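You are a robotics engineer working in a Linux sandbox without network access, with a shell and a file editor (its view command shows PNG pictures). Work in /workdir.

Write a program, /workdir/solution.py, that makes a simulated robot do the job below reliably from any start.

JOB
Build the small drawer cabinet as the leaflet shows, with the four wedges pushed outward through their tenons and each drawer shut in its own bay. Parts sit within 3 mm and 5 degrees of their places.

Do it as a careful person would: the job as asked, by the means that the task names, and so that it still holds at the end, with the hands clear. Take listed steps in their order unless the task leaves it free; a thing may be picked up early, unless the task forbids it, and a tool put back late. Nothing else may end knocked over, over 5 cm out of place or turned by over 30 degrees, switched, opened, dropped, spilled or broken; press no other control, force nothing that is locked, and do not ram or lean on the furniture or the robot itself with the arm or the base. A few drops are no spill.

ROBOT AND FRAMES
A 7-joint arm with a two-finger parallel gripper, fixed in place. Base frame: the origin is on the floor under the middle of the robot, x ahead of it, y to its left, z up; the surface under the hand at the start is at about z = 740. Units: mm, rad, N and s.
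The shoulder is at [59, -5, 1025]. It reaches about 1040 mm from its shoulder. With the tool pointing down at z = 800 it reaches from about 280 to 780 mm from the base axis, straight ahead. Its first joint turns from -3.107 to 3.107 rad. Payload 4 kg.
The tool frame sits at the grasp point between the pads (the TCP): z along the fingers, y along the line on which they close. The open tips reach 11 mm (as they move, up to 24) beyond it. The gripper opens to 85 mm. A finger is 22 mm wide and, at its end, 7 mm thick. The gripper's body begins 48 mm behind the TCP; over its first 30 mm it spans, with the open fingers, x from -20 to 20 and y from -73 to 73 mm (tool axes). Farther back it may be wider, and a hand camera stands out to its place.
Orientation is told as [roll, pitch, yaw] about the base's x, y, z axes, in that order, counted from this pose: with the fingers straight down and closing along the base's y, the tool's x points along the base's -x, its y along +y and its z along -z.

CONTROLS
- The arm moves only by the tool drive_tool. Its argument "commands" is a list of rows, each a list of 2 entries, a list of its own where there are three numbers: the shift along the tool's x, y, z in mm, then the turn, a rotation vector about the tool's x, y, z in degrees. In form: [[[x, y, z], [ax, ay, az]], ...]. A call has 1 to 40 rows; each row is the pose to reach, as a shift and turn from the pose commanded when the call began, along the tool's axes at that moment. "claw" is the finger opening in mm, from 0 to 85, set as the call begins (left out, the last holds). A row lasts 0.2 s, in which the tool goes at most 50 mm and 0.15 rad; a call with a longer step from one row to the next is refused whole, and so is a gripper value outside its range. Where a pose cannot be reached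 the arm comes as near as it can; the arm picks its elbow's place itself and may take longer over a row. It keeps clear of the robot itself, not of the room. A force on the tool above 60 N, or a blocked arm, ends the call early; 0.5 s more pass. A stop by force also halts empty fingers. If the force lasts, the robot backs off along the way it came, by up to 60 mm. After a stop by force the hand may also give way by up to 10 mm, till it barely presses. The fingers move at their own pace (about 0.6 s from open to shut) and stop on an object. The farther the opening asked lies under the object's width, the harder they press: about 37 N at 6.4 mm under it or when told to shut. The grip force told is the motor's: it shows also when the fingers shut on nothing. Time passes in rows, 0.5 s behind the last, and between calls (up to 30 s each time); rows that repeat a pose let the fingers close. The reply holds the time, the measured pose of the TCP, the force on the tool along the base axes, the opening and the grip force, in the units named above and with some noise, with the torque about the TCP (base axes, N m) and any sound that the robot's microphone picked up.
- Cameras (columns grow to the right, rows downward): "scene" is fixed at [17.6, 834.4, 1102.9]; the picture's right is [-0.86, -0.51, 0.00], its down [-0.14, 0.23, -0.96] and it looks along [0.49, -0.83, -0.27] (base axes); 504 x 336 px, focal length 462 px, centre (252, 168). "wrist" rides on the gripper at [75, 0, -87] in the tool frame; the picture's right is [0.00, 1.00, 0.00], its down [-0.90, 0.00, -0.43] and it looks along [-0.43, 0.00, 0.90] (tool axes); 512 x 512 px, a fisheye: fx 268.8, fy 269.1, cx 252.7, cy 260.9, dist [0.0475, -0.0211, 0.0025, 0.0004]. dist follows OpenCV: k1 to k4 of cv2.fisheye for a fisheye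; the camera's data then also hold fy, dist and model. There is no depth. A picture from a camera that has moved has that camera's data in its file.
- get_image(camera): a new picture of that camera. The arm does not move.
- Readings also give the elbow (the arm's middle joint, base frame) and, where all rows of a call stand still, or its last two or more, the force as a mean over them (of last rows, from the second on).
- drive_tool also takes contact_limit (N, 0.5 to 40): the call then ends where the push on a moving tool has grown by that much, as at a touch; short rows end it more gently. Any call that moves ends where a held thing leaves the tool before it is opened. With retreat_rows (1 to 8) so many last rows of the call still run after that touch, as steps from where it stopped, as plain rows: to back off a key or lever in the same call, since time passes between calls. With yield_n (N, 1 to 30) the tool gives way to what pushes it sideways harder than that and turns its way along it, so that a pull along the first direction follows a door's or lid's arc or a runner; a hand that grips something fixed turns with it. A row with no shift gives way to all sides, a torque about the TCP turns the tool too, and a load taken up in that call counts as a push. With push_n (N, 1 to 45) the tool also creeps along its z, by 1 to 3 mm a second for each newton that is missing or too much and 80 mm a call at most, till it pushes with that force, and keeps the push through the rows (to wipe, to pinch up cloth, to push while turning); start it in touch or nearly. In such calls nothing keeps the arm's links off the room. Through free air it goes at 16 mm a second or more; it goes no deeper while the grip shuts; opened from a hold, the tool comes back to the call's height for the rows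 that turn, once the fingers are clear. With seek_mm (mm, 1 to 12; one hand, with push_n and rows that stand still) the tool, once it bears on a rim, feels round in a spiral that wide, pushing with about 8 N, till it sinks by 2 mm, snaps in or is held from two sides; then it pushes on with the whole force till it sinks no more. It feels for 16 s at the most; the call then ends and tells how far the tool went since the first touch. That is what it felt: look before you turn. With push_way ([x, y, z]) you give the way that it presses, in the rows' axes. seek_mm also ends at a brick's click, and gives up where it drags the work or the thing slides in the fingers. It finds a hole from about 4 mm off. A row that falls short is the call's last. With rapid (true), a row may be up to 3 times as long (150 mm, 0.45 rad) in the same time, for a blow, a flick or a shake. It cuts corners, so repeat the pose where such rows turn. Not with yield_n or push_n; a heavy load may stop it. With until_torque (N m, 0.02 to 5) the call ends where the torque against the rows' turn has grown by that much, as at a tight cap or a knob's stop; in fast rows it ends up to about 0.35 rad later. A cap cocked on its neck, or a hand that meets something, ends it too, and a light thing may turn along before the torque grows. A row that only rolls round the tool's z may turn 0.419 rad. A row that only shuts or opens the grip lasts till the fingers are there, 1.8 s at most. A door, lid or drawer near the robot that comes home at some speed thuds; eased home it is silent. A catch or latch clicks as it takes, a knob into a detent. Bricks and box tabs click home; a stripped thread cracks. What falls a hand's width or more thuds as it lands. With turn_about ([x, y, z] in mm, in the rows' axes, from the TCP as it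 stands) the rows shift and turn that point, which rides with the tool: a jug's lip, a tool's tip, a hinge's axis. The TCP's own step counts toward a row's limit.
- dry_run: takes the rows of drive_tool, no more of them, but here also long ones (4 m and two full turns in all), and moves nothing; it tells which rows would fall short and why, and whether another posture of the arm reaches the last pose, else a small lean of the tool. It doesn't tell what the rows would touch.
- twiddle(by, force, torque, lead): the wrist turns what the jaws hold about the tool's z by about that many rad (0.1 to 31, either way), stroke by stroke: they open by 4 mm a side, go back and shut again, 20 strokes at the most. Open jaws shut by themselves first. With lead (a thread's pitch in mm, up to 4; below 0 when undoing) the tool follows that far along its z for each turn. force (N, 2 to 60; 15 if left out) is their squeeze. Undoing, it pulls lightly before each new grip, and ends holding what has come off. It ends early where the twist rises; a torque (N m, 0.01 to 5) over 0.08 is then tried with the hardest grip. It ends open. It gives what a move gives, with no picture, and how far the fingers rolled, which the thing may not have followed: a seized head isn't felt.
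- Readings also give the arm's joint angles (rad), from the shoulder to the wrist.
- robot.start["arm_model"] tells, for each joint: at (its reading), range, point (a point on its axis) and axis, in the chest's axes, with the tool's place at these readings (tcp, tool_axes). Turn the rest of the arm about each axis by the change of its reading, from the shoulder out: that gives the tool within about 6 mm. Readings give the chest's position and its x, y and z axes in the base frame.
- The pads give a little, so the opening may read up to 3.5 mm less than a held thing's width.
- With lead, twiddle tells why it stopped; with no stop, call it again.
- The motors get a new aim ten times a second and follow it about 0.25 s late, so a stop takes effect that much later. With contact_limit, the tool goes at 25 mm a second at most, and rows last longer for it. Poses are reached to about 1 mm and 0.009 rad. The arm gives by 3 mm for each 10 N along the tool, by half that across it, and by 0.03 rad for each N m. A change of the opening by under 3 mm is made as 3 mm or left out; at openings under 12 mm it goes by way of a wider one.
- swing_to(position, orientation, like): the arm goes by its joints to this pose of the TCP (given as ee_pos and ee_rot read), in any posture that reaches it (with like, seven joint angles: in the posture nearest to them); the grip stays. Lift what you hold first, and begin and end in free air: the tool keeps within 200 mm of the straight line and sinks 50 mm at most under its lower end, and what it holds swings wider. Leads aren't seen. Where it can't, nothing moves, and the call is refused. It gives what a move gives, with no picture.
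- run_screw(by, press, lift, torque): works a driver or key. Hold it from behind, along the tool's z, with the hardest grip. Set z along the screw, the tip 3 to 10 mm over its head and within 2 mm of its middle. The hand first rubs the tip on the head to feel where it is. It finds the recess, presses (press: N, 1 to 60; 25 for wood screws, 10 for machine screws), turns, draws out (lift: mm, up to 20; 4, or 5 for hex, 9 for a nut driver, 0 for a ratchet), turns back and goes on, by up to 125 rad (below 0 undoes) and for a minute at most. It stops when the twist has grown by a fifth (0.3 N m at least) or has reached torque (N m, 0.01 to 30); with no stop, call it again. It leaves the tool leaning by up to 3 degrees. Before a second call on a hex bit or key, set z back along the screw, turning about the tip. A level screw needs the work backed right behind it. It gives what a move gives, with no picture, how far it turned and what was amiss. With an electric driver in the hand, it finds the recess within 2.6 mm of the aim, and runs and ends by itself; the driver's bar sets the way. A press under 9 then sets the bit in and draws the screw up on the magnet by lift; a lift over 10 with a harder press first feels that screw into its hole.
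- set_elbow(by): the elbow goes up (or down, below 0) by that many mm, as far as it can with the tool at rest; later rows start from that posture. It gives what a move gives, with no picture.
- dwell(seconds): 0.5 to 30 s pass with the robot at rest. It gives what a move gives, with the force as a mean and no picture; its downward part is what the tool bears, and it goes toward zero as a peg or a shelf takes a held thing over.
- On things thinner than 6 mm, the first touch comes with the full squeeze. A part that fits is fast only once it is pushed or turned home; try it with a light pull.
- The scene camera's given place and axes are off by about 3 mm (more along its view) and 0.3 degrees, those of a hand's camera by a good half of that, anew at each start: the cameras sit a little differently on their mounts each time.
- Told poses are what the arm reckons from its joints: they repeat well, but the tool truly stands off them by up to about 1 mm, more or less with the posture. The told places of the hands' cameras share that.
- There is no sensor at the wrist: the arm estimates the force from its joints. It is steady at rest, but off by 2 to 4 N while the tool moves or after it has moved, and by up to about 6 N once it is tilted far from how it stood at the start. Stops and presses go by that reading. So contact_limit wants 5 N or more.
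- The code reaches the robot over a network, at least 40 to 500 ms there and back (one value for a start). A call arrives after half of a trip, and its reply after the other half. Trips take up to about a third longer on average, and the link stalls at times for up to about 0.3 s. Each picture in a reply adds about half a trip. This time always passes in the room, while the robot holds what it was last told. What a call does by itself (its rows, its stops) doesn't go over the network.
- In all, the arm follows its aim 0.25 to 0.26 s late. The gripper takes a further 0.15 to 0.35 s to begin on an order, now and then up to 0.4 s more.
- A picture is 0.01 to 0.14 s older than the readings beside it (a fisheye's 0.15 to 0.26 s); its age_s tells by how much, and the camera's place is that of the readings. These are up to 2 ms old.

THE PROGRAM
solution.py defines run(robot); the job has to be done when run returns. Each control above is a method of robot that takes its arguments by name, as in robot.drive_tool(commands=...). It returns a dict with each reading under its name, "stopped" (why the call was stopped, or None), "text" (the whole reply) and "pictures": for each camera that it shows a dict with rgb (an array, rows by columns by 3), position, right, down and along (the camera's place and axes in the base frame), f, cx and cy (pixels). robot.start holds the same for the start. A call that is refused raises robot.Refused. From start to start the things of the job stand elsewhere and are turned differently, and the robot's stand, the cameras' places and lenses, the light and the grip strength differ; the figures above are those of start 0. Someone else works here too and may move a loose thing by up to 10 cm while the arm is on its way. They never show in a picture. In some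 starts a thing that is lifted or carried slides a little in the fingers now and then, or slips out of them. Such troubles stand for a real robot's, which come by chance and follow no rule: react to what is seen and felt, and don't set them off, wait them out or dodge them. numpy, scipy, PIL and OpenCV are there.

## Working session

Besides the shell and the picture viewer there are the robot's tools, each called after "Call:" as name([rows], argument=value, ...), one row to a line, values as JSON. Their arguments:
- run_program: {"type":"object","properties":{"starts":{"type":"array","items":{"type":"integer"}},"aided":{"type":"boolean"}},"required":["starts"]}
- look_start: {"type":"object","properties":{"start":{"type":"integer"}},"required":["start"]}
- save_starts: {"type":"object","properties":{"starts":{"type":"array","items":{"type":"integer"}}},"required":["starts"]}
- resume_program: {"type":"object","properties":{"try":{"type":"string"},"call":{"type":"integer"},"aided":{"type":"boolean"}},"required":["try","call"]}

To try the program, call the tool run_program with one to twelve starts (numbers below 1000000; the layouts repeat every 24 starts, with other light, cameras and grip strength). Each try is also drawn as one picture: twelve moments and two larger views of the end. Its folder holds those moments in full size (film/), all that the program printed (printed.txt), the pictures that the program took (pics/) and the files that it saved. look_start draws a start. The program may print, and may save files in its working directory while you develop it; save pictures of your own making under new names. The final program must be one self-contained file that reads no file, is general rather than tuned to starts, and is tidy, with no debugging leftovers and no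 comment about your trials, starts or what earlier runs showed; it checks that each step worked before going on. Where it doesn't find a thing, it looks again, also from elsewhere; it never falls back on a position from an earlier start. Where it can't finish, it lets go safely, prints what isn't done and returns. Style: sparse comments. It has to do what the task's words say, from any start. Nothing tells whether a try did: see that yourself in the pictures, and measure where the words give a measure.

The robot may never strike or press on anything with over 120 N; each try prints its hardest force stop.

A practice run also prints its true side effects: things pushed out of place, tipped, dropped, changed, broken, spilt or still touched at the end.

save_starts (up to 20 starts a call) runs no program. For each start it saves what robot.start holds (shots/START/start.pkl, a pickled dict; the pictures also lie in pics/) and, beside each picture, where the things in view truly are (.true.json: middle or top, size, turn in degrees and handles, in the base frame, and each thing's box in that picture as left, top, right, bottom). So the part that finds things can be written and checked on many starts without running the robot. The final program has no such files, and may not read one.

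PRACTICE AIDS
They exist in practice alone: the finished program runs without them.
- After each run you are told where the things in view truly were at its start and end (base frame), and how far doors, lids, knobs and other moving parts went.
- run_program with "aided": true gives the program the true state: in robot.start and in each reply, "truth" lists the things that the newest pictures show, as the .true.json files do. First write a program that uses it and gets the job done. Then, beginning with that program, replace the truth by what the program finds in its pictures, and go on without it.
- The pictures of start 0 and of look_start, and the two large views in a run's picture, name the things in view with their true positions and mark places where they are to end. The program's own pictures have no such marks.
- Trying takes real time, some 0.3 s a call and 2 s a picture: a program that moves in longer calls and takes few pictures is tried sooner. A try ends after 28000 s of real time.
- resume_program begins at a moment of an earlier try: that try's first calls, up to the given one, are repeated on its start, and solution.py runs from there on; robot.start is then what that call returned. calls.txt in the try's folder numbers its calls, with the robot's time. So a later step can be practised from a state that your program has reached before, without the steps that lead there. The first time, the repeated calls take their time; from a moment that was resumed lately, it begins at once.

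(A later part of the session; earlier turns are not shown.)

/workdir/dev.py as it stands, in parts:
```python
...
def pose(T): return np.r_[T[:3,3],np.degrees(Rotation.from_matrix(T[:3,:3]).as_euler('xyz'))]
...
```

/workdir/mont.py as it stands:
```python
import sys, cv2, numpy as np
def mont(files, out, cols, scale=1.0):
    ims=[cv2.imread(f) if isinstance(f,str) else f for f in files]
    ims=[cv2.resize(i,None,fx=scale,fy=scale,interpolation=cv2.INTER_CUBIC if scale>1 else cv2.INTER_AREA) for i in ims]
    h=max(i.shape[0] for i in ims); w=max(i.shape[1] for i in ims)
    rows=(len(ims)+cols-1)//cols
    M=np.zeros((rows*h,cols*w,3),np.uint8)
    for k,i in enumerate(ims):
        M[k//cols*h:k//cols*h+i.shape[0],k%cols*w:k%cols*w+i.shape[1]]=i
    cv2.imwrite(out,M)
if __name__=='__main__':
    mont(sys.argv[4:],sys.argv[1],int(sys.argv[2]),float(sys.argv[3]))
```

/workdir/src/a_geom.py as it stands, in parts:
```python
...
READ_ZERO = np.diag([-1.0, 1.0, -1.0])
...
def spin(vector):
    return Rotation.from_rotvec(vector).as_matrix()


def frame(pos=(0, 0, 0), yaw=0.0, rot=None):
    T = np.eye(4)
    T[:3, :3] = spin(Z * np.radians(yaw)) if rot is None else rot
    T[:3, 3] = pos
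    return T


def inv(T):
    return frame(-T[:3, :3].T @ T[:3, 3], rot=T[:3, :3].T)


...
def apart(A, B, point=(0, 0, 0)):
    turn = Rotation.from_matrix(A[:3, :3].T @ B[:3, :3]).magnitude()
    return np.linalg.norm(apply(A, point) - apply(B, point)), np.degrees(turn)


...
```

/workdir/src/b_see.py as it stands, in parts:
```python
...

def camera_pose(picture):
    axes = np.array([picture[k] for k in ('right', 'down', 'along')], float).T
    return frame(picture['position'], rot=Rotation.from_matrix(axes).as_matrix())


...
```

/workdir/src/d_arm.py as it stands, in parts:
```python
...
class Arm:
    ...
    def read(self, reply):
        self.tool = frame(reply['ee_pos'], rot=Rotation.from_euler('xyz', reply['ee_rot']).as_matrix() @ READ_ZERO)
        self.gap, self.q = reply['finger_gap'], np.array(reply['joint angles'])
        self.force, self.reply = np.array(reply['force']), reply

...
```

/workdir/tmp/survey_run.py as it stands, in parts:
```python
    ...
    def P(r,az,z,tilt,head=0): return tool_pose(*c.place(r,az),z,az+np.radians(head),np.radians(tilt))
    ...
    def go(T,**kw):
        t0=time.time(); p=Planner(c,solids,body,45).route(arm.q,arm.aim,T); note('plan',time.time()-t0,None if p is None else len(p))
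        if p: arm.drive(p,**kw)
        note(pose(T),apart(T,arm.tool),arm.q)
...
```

```bash
cd /workdir && cat src/d_arm.py && cat tmp/survey_run.py build.py debug.py dev.py
```

```text
# ---------------------------------------------------------------- the arm

class Trouble(Exception):
    """A step didn't work out."""


def tool_pose(x, y, z, heading, tilt):
    """The fingers close along a level line, and lean by tilt towards the heading of the camera's side."""
    c, s, ct, st = np.cos(heading), np.sin(heading), np.cos(tilt), np.sin(tilt)
    return np.array([[c * ct, s, c * st, x], [s * ct, -c, s * st, y], [st, 0, -ct, z], [0, 0, 0, 1]])


def tool_state(T):
    heading = np.arctan2(T[0, 1], -T[1, 1])
    return np.r_[T[:3, 3], heading, np.arctan2(T[0, 2] * np.cos(heading) + T[1, 2] * np.sin(heading), -T[2, 2])]


def line(A, B, step=35.0):
    """Poses from just after A up to B."""
    turn = Rotation.from_matrix(A[:3, :3].T @ B[:3, :3]).as_rotvec()
    count = int(max(1, np.ceil(apart(A, B)[0] / step), np.ceil(np.linalg.norm(turn) / 0.13)))
    return [frame(A[:3, 3] + t * (B - A)[:3, 3], rot=A[:3, :3] @ spin(turn * t))
            for t in np.arange(1, count + 1) / count]


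class Chain:
    """The joints. They follow a path as the arm does, by the least joint motion."""

    def __init__(self, start):
        model = start['arm_model']
        chest = frame(start['chest position'], rot=np.array(start['chest axes']).T)
        self.at, self.range = np.array(model['at']), np.array(model['range'])
        self.points, self.axes = apply(chest, model['point']), unit(np.array(model['axis']) @ chest[:3, :3].T)
        self.tool = chest @ frame(model['tcp'], rot=Rotation.from_matrix(np.array(model['tool_axes']).T).as_matrix())
        self.shoulder = np.r_[self.points[0, :2], self.points[1, 2]]
        self.hand = np.linalg.norm(self.points[5] - self.tool[:3, 3])
        self.range += np.outer([0.05, 0.05, 0.05, 0.03, 0.08, 0.04, 0], (1, -1))
        self.range[3, 0] = 0.22

    def forward(self, q):
        R, t, points, axes = np.eye(3), np.zeros(3), [], []
        for point, axis, turn in zip(self.points, self.axes, spin(self.axes * (q - self.at)[:, None])):
            points.append(R @ point + t)
            axes.append(R @ axis)
            R = R @ turn
            t = points[-1] - R @ point
        return frame(t, rot=R) @ self.tool, np.array(points), np.array(axes)

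    def follow(self, q, T):
        """The joints and their places at a nearby pose, or None where one comes to its end."""
        before = q
        for _ in range(6):
            now, points, axes = self.forward(q)
            error = np.r_[(T - now)[:3, 3] / 1000, Rotation.from_matrix(T[:3, :3] @ now[:3, :3].T).as_rotvec()]
            if np.abs(error).max() < 0.002:
                fine = (q >= self.range[:, 0]).all() and (q <= self.range[:, 1]).all()
                return (q, points) if fine and np.abs(q - before).max() < 0.7 else None
            J = np.hstack([np.cross(axes, now[:3, 3] - points) / 1000, axes]).T
            step = J.T @ np.linalg.solve(J @ J.T + 1e-6 * np.eye(6), error)
            if not self.range[6, 0] < q[6] + step[6] < self.range[6, 1]:
                J[:, 6] = 0
                step = J.T @ np.linalg.solve(J @ J.T + 1e-6 * np.eye(6), error)
            q = q + step
        return None

    def slack(self, T):
        """By how many mm the wrist lies within the arm's reach."""
        wrist = T[:3, 3] - self.hand * T[:3, 2] - self.shoulder
        d = np.linalg.norm(wrist)
        if not 257 < d < 728:
            return min(d - 257, 728 - d)
        bend = np.arccos((d * d + FOREARM ** 2 - UPPER_ARM ** 2) / (2 * d * FOREARM))
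        forearm = np.cos(bend) * wrist / d - np.sin(bend) * unit(Z - wrist * wrist[2] / d ** 2)
        return min(d - 257, 728 - d, 200 * (1.97 - np.arccos(np.clip(forearm @ T[:3, 2], -1, 1))))

    def polar(self, point):
        x, y = point[:2] - self.shoulder[:2]
        return np.hypot(x, y), np.arctan2(y, x)

    def place(self, radius, azimuth):
        return self.shoulder[:2] + radius * np.array([np.cos(azimuth), np.sin(azimuth)])


class Planner:
    """Finds a way for a body (balls in the tool's frame) among solids."""

    def __init__(self, chain, solids, body, step):
        self.chain, self.solids, self.body, self.step = chain, solids, body, step
        self.random = np.random.default_rng(0)

    def clearance(self, T, enough=30.0):
        return self.solids.clearance(np.c_[apply(T, self.body[:, :3]), self.body[:, 3]], enough)

    def posture(self, q, poses):
        """The joints after the poses, or None where the arm can't follow or its links come too near."""
        for T in poses:
            found = self.chain.follow(q, T)
            if found is None:
                return None
            q, points = found
            links = np.vstack([np.linspace(points[2], points[3], 3), np.linspace(points[3], points[5], 6)[1:]])
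            if self.solids.clearance(np.c_[links, np.full(len(links), 58.0)]) < 5:
                return None
        return q

    def sketch(self, a, b):
        """A random way between two states in radius, azimuth, height, heading and tilt."""
        pick, chance = self.random.uniform, lambda p: self.random.random() < p
        b = b.copy()
        if chance(0.35):
            b[3] -= 2 * np.pi * np.sign(b[3] - a[3] + 1e-9)
        height = pick(min(a[2], b[2]), max(1150, a[2], b[2]))
        rise, sink, out, back = a.copy(), b.copy(), a.copy(), b.copy()
        for lifted, via in ((rise, out), (sink, back)):
            via[2] = max(via[2], height) if chance(0.8) else height
            lifted[2] += (via[2] - lifted[2]) * self.random.choice([0, 1, pick()])
            if chance(0.5):
                via[0] = pick(340, 640)
            if chance(0.3):
                via[4] *= pick(-0.2, 0.6)
        if chance(0.5):
            out[3], back[3] = a[3] + np.sort(pick(0, 1, 2)) * (b[3] - a[3])
        if chance(0.2):
            out[1] += pick(-0.3, 0.3)
            back[1] += pick(-0.3, 0.3)
        return np.array([a, rise, out, back, sink, b])

    def lengths(self, way):
        d = np.diff(way, axis=0)
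        shift = np.sqrt(d[:, 0] ** 2 + (d[:, 1] * np.maximum(way[1:, 0], way[:-1, 0])) ** 2 + d[:, 2] ** 2)
        return np.ceil(np.maximum(shift / self.step, np.hypot(d[:, 3], d[:, 4]) / 0.13) - 1e-6).astype(int)

    def route(self, q, A, B, then=()):
        """Poses from A to B, from where the arm can go on through the poses then."""
        a, b = (np.r_[self.chain.polar(s), s[2:]] for s in (tool_state(A), tool_state(B)))
        b[3] = a[3] + wrap(b[3] - a[3])
        ways = [np.array([a, b])] + [self.sketch(a, b) for _ in range(500)]
        ways.sort(key=lambda way: self.lengths(way).sum())
        ends = [(T[:3, 3], T[:3, :3], self.clearance(T) - 1) for T in (A, B)]
        after = [T for P, Q in zip([B, *then], then) for T in line(P, Q)]
        for margin, wrist in ((22, 1.6), (10, 2.2), (5, 3.0)):
            followed = {}
            for way in ways:
                turn = round(way[-1, 3], 2)
                if followed.get(turn, 0) >= 14:
                    continue
                states = [s for p, r, n in zip(way, way[1:], self.lengths(way)) for s in np.linspace(p, r, n + 1)[1:]]
                poses = [tool_pose(*self.chain.place(*s[:2]), *s[2:]) for s in states[:-1]]
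                if self.blocked(poses, ends, margin):
                    continue
                poses = [T for P, Q in zip([A] + poses, poses + [B]) for T in line(P, Q, 48)]
                followed[turn] = followed.get(turn, 0) + 1
                last = self.posture(q, poses + after)
                if last is not None and abs(last[4]) < max(wrist, abs(q[4])):
                    return poses
        return None

    def blocked(self, poses, ends, margin):
        for k in self.random.permutation(len(poses)):
            T = poses[k]
            need = min(margin, *(gap + 0.12 * np.linalg.norm(T[:3, 3] - p) + 5 * np.abs(T[:3, :3] - R).max()
                                 for p, R, gap in ends))
            if self.chain.slack(T) < 0 or self.clearance(T, margin) < need:
                return True
        return False


class Arm:
    """The robot's controls, and the pose that it was last told to take (aim)."""

    def __init__(self, robot):
        self.robot, self.chain, self.mount = robot, Chain(robot.start), np.eye(4)
        self.read(robot.start)
        self.aim = self.tool
        self.hand_eye = inv(self.tool) @ camera_pose(robot.start['pictures']['wrist'])

    def read(self, reply):
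        self.tool = frame(reply['ee_pos'], rot=Rotation.from_euler('xyz', reply['ee_rot']).as_matrix() @ READ_ZERO)
        self.gap, self.q = reply['finger_gap'], np.array(reply['joint angles'])
        self.force, self.reply = np.array(reply['force']), reply

    def drive(self, poses, **options):
        """Goes through the poses and tells whether it got to the last."""
        for first in range(0, len(poses), 40):
            rows = [inv(self.aim) @ T for T in poses[first:first + 40]]
            commands = [[T[:3, 3].tolist(), Rotation.from_matrix(T[:3, :3]).as_rotvec(degrees=True).tolist()]
                        for T in rows]
            self.read(self.robot.drive_tool(commands=commands, **options))
            self.aim = self.aim @ rows[-1]
            shift, turn = apart(self.aim, self.tool)
            if self.reply['stopped'] or shift > 7 or turn > 4:
                note('stop', self.reply['stopped'], 'off %.1f %.1f' % (shift, turn), self.force, self.q)  # dbg
                self.aim = self.tool
                return False
        return True

    def settle(self):
        """In free air: draws the remembered aim towards the measured pose."""
        step = inv(self.aim) @ self.tool
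        self.aim = nudged(self.aim, 0.25 * np.r_[step[:3, 3], Rotation.from_matrix(step[:3, :3]).as_rotvec()])

    def move(self, T, step=30.0, **options):
        return self.drive(line(self.aim, T, step), **options)

    def claw(self, opening):
        self.drive([self.aim], claw=float(opening))

    def swing(self, T):
        """Goes to a high pose with the elbow up."""
        azimuth = self.chain.polar(T[:3, 3])[1]
        like = [azimuth, 0.35, 0, 1.4, 0, 1.4, wrap(tool_state(T)[3] - azimuth)]
        angles = Rotation.from_matrix(T[:3, :3] @ READ_ZERO).as_euler('xyz')
        self.read(self.robot.swing_to(position=T[:3, 3].tolist(), orientation=angles.tolist(),
                                      like=list(map(float, like))))
        self.aim = T if apart(T, self.tool)[0] < 4 else self.tool

    def look(self):
        view = View(self.robot.get_image(camera='wrist')['pictures']['wrist'], self.hand_eye, self.gap, self.mount)
        self.tool = view.tool
        return view

def run(robot):
    arm=Arm(robot); c=arm.chain
    t=[t for t in robot.start['truth'] if t['name']=='left cabinet side'][0]
    F=frame(t['centre'][:2]+[TABLE],t['yaw'])@frame((117,0,0))
    arm.move(shifted(arm.aim,Z*max(0,1090-arm.aim[2,3])))
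    def P(r,az,z,tilt,head=0): return tool_pose(*c.place(r,az),z,az+np.radians(head),np.radians(tilt))
    body=gripper_balls(0)
    solids=Boxes([(F,(-2000,2000,-2000,2000,-100,0)),(F,(-140,140,-52,52,0,215)),(F,(340,770,160,400,0,270)),(F,(850,1000,-1000,1000,0,1000))])
    def go(T,**kw):
        t0=time.time(); p=Planner(c,solids,body,45).route(arm.q,arm.aim,T); note('plan',time.time()-t0,None if p is None else len(p))
        if p: arm.drive(p,**kw)
        note(pose(T),apart(T,arm.tool),arm.q)
    a0=np.radians(30)
    arm.swing(P(400,a0,1120,10)); arm.claw(0); arm.look()
    azs=[c.polar(apply(F,(x,-50,0)))[1] for x in (-120,640)]
    for az in np.linspace(azs[0],azs[1],4): go(P(400,az,1120,10)); arm.look()
    for x in (600,330,130,-80):
        az=c.polar(apply(F,(x,50,0)))[1]; go(P(660,az,1060,28)); arm.look()
    az=c.polar(apply(F,(450,50,0)))[1]
    p=apply(F,(500,20,0)); go(tool_pose(*p[:2],1000,np.radians(t['yaw']+90),np.radians(60))); arm.look()
import sys,glob,re
mode=sys.argv[1]; extra=sys.argv[2:]
s=''.join(open(f).read() for f in sorted(glob.glob('/workdir/src/*.py')))
for f in extra: s+=open(f).read()
if mode=='final': s=''.join(l for l in s.splitlines(True) if not l.rstrip().endswith('# dbg'))
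else: s+=open('/workdir/debug.py').read()
compile(s,'solution.py','exec'); open('/workdir/solution.py','w').write(s); print(len(s.splitlines()),'lines')


# ---------------------------------------------------------------- debugging
import pickle, time, traceback
np.set_printoptions(precision=2, suppress=True, linewidth=200)
REC = None
def pose(T): return np.r_[T[:3, 3], np.degrees(Rotation.from_matrix(T[:3, :3]).as_euler('xyz'))]
def note(*a):
    if REC is not None:
        s = '[%d %.0f] ' % (len(REC.log), max([d.get('clock', 0) for _, _, d in REC.log[-6:]])) + ' '.join(str(x) for x in a)
        REC.notes.append(s)
        if REC.echo: print(s)
class Recorder:
    def __init__(s, robot, echo=False):
        s.robot, s.start, s.Refused, s.log, s.notes, s.echo = robot, robot.start, robot.Refused, [], [], echo
        s.keep('start', {}, robot.start)
    def keep(s, name, kw, d):
        e = dict(d); e['pictures'] = {c: {k: v for k, v in p.items() if k != 'rgb'} for c, p in (d.get('pictures') or {}).items()}
        s.log.append((name, kw, e))
    def __getattr__(s, name):
        def call(**kw):
            try: d = getattr(s.robot, name)(**kw)
            except s.Refused as e:
                s.log.append((name, kw, {'refused': str(e)})); note('REFUSED', e); raise
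            s.keep(name, kw, d); return d
        return call
    def truth(s):
        return [d['truth'] for _, _, d in s.log if 'truth' in d]
plain_run = run
def run(robot):
    global REC
    REC = Recorder(robot); t = time.time(); c = time.process_time()
    try: plain_run(REC)
    except Exception: note(traceback.format_exc()); print(traceback.format_exc()[-600:])
    finally:
        note('wall %.0f cpu %.0f' % (time.time() - t, time.process_time() - c))
        pickle.dump(REC.log, open('log.pkl', 'wb')); open('notes.txt', 'w').write('\n'.join(REC.notes) + '\n')
import glob, json, os, pickle, sys, time
src=''.join(open(f).read() for f in sorted(glob.glob('/workdir/src/*.py')))
exec(compile(src,'src','exec'),globals())
np.set_printoptions(precision=2,suppress=True,linewidth=170)
from mont import mont
from lib0 import loadpic
CAM=frame((75,0,-87),rot=np.array([[0,1,0],[-0.9015,0,-0.4328],[-0.4328,0,0.9015]]).T)
def oldview(f,gap,mount):
    p=loadpic(f); ax=np.array([p[k] for k in('right','down','along')]).T
    return View(p,CAM,gap,mount)
def draw(v,items,scale=2,crop=None,others=(),gain=1.0):
    rgb=255*(v.rgb/255)**(1/gain)
    im=cv2.resize(np.clip(rgb,0,255).astype(np.uint8)[:,:,::-1],None,fx=scale,fy=scale,interpolation=cv2.INTER_CUBIC).copy()
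    cs,_=cv2.findContours(v.open,cv2.RETR_LIST,cv2.CHAIN_APPROX_NONE)
    cv2.drawContours(im,[c*scale for c in cs],-1,(255,0,0),1)
    alluv=[]
    for shape,T in items:
        e=Edges(v,shape,T,list(others),4)
        if not e.count: continue
        o,w=e.match(1.0); alluv.append(e.uv)
        for uv,ww in zip(e.uv,w):
            cv2.circle(im,tuple(((uv+0.5)*scale-0.5).round().astype(int).tolist()),1,(0,255,0) if ww>0.4 else (0,0,255),-1)
    if crop and alluv:
        u=np.vstack(alluv); c=(u.min(0)+u.max(0))/2; c=np.clip(c,crop/2,512-crop/2); x0,y0=((c-crop/2)*scale).astype(int)
        im=im[y0:y0+crop*scale,x0:x0+crop*scale]
    return im
def pose(T): return np.r_[T[:3,3],np.degrees(Rotation.from_matrix(T[:3,:3]).as_euler('xyz'))]
def orth(view,o,u,v,ur,vr,S=6,tick=10,gain=1.0):
    o,u,v=[np.array(a,float) for a in (o,u,v)]
    U,V=np.meshgrid(np.arange(ur[0]*S,ur[1]*S)/S,np.arange(vr[0]*S,vr[1]*S)/S)
    uv=view.project(o+U[...,None]*u+V[...,None]*v).astype(np.float32)
    im=cv2.remap(view.rgb[:,:,::-1],uv[...,0],uv[...,1],cv2.INTER_CUBIC)
    im=np.clip(255*(np.clip(im,0,255)/255.)**(1/gain),0,255).astype(np.uint8).copy()
    for a in range(int(np.ceil(ur[0]/tick))*tick,int(ur[1]),tick):
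        x=int((a-ur[0])*S); cv2.putText(im,str(a),(x-10,12),0,0.4,(255,255,0),1)
        for b in range(int(np.ceil(vr[0]/tick))*tick,int(vr[1]),tick):
            y=int((b-vr[0])*S); cv2.drawMarker(im,(x,y),(255,0,255),0,5,1)
    for b in range(int(np.ceil(vr[0]/tick))*tick,int(vr[1]),tick):
        cv2.putText(im,str(b),(0,int((b-vr[0])*S)+4),0,0.4,(255,255,0),1)
    return im
```

```bash
cd /workdir && cat lib0.py && cat > tmp/he.py <<'E'
from dev import *
for n in range(12):
    L=pickle.load(open(f'runs/010_start{n}/log.pkl','rb'))
    last=None
    for name,kw,d in L:
        if 'ee_pos' in d: last=d
        if name=='get_image':
            T=frame(last['ee_pos'],rot=Rotation.from_euler('xyz',last['ee_rot']).as_matrix()@READ_ZERO)
            print(n,pose(inv(T)@camera_pose(d['pictures']['wrist'])), d['pictures']['wrist']['f'],d['pictures']['wrist'].get('age_s'))
L=pickle.load(open(f'runs/011_start7/log.pkl','rb'))
for name,kw,d in L:
    if 'ee_pos' in d: last=d
    if name=='get_image':
        T=frame(last['ee_pos'],rot=Rotation.from_euler('xyz',last['ee_rot']).as_matrix()@READ_ZERO)
        print(pose(inv(T)@camera_pose(d['pictures']['wrist'])))
print(L[-1][2].keys(), L[-2][2]['text'])
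print(L[-1][2]['truth'])
E
PYTHONPATH=. python3 tmp/he.py; cat runs/011_start7/notes.txt
```

```text
import numpy as np, cv2, pickle, json
from scipy.spatial.transform import Rotation as Rot
R0=np.diag([-1.,1.,-1.])
def rays(pic,uv):
    uv=np.asarray(uv,float).reshape(-1,2)
    if pic.get('model')=='fisheye':
        x=(uv[:,0]-pic['cx'])/pic['f']; y=(uv[:,1]-pic['cy'])/pic['fy']
        td=np.hypot(x,y)+1e-12; t=td.copy(); k=pic['dist']
        for _ in range(8):
            t2=t*t
            t-= (t*(1+t2*(k[0]+t2*(k[1]+t2*(k[2]+t2*k[3]))))-td)/(1+t2*(3*k[0]+t2*(5*k[1]+t2*(7*k[2]+t2*9*k[3]))))
        d=np.c_[x/td*np.sin(t),y/td*np.sin(t),np.cos(t)]
    else:
        d=np.c_[(uv[:,0]-pic['cx'])/pic['f'],(uv[:,1]-pic['cy'])/pic['f'],np.ones(len(uv))]
        d/=np.linalg.norm(d,axis=1)[:,None]
    return d@np.array([pic['right'],pic['down'],pic['along']])
def project(pic,P):
    P=np.asarray(P,float); sh=P.shape[:-1]
    c=(P.reshape(-1,3)-pic['position'])@np.array([pic['right'],pic['down'],pic['along']]).T
    if pic.get('model')=='fisheye':
        r=np.hypot(c[:,0],c[:,1])+1e-12; t=np.arctan2(r,c[:,2]); t2=t*t; k=pic['dist']
        td=t*(1+t2*(k[0]+t2*(k[1]+t2*(k[2]+t2*k[3]))))
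        uv=np.c_[pic['cx']+pic['f']*td*c[:,0]/r,pic['cy']+pic['fy']*td*c[:,1]/r]
    else:
        uv=np.c_[pic['cx']+pic['f']*c[:,0]/c[:,2],pic['cy']+pic['f']*c[:,1]/c[:,2]]
    return uv.reshape(sh+(2,))
def onz(pic,uv,z):
    d=rays(pic,uv); p=np.array(pic['position'])
    return p+d*((z-p[2])/d[:,2])[:,None]
def loadpic(f):
    d=json.load(open(f[:-4]+'.json')); d={k:(np.array(v) if isinstance(v,list) else v) for k,v in d.items()}
    d['rgb']=cv2.imread(f)[:,:,::-1].copy(); return d
def tri(pics,uvs):
    A=np.zeros((3,3)); b=np.zeros(3)
    for p,uv in zip(pics,uvs):
        d=rays(p,uv)[0]; M=np.eye(3)-np.outer(d,d); A+=M; b+=M@p['position']
    return np.linalg.solve(A,b)
def ortho(p,o,u,v,ur,vr,S=8,tick=10,gain=1.0):
    o,u,v=[np.array(a,float) for a in (o,u,v)]
    U,V=np.meshgrid(np.arange(ur[0]*S,ur[1]*S)/S,np.arange(vr[0]*S,vr[1]*S)/S)
    uv=project(p,o+U[...,None]*u+V[...,None]*v).astype(np.float32)
    im=cv2.remap(p['rgb'][:,:,::-1],uv[...,0],uv[...,1],cv2.INTER_CUBIC)
    im=np.clip(255*(im/255.)**(1/gain),0,255).astype(np.uint8).copy()
    for a in range(int(np.ceil(ur[0]/tick))*tick,int(ur[1]),tick):
        x=int((a-ur[0])*S); cv2.putText(im,str(a),(x-10,12),0,0.4,(255,255,0),1)
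        for b in range(int(np.ceil(vr[0]/tick))*tick,int(vr[1]),tick):
            y=int((b-vr[0])*S); cv2.drawMarker(im,(x,y),(255,0,255),0,5,1)
    for b in range(int(np.ceil(vr[0]/tick))*tick,int(vr[1]),tick):
        cv2.putText(im,str(b),(0,int((b-vr[0])*S)+4),0,0.4,(255,255,0),1)
    return im
[5 9] plan 0.036570072174072266 10
[6 12] [  39.81  399.6  1120.    180.    -10.     92.89] (np.float64(0.47799032401563), np.float64(0.28309981168242615)) [ 0.97  0.13 -0.75  1.53  0.11  1.34 -0.1 ]
[7 12] plan 0.02344036102294922 5
[8 13] [ 223.63  365.11 1120.    180.    -10.     65.85] (np.float64(0.5234993618082853), np.float64(0.1517284635462744)) [ 0.68  0.11 -0.53  1.54  0.07  1.34 -0.06]
[9 13] plan 0.042984724044799805 5
[10 15] [ 371.67  250.83 1120.    180.    -10.     38.81] (np.float64(0.14176284798723293), np.float64(0.08828758991163159)) [ 0.4   0.09 -0.3   1.55  0.03  1.34 -0.03]
[11 15] plan 0.024452686309814453 5
[12 18] [ 451.58   81.74 1120.    180.    -10.     11.77] (np.float64(0.48418460576089284), np.float64(0.3319397374156869)) [ 0.14  0.08 -0.07  1.56  0.01  1.33 -0.01]
[13 18] plan 0.02463531494140625 7
[14 21] [ 678.35  230.85 1060.    180.    -28.     20.46] (np.float64(0.4204602440599785), np.float64(0.1797870086477224)) [ 0.29  0.52 -0.11  1.24  0.09  0.9  -0.06]
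[15 21] plan 0.025649070739746094 8
[16 23] [ 502.05  490.2  1060.    180.    -28.     47.95] (np.float64(0.5386588988816485), np.float64(0.45132582182207126)) [ 0.7   0.53 -0.24  1.24  0.18  0.91 -0.12]
[17 23] plan 0.03706073760986328 6
[18 25] [ 305.49  612.76 1060.   -180.    -28.     68.16] (np.float64(1.0083196127588672), np.float64(0.10997378778324933)) [ 1.    0.54 -0.33  1.23  0.25  0.92 -0.16]
[19 25] plan 0.035933732986450195 5
[20 27] [ 123.78  657.02 1060.    180.    -28.     84.45] (np.float64(0.7987042100823687), np.float64(0.4555815013571779)) [ 1.25  0.55 -0.4   1.23  0.3   0.93 -0.2 ]
[21 27] plan 0.03174567222595215 15
[22 31] [ 515.43  253.86 1000.   -180.    -60.     45.  ] (np.float64(0.7425798320271499), np.float64(0.24026815781692049)) [-0.51  0.47 -0.97  2.32  0.29 -0.42  0.26]
[23 31] wall 35 cpu 1Traceback (most recent call last):
  File "/workdir/tmp/he.py", line 1, in <module>
    from dev import *
  File "/workdir/dev.py", line 3, in <module>
    exec(compile(src,'src','exec'),globals())
    ~~~~^^^^^^^^^^^^^^^^^^^^^^^^^^^^^^^^^^^^^
  File "src", line 4, in <module>
ModuleNotFoundError: No module named 'cv2'
```

```bash
cd /workdir && python3 - <<'E'
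s=open('src/d_arm.py').read()
s=s.replace("""        self.hand_eye = inv(self.tool) @ camera_pose(robot.start['pictures']['wrist'])
""","""        hand_eye = inv(self.tool) @ camera_pose(robot.start['pictures']['wrist'])
        self.hand_eye = HAND_EYE if np.less(apart(hand_eye, HAND_EYE), (2.5, 0.6)).all() else hand_eye
""")
open('src/d_arm.py','w').write(s)
s=open('src/b_see.py').read()
s=s.replace("""def camera_pose(picture):""","""HAND_EYE = frame((75, 0, -86.9), rot=spin(-Y * np.arctan2(0.43, 0.9)) @ spin(Z * np.pi / 2))


def camera_pose(picture):""")
open('src/b_see.py','w').write(s)
s=open('tmp/survey_run.py').read()
s=s.replace("go(P(660,az,1060,28))","go(P(600,az,1090,14))")
open('tmp/survey_run.py','w').write(s)
E
./r -c "
from dev import *
print(pose(HAND_EYE),HAND_EYE)"; python3 build.py dbg tmp/survey_run.py
```

```text
[ 75.     0.   -86.9  -25.54   0.    90.  ] [[  0.    -0.9   -0.43  75.  ]
 [  1.     0.     0.     0.  ]
 [  0.    -0.43   0.9  -86.9 ]
 [  0.     0.     0.     1.  ]]
792 lines
```

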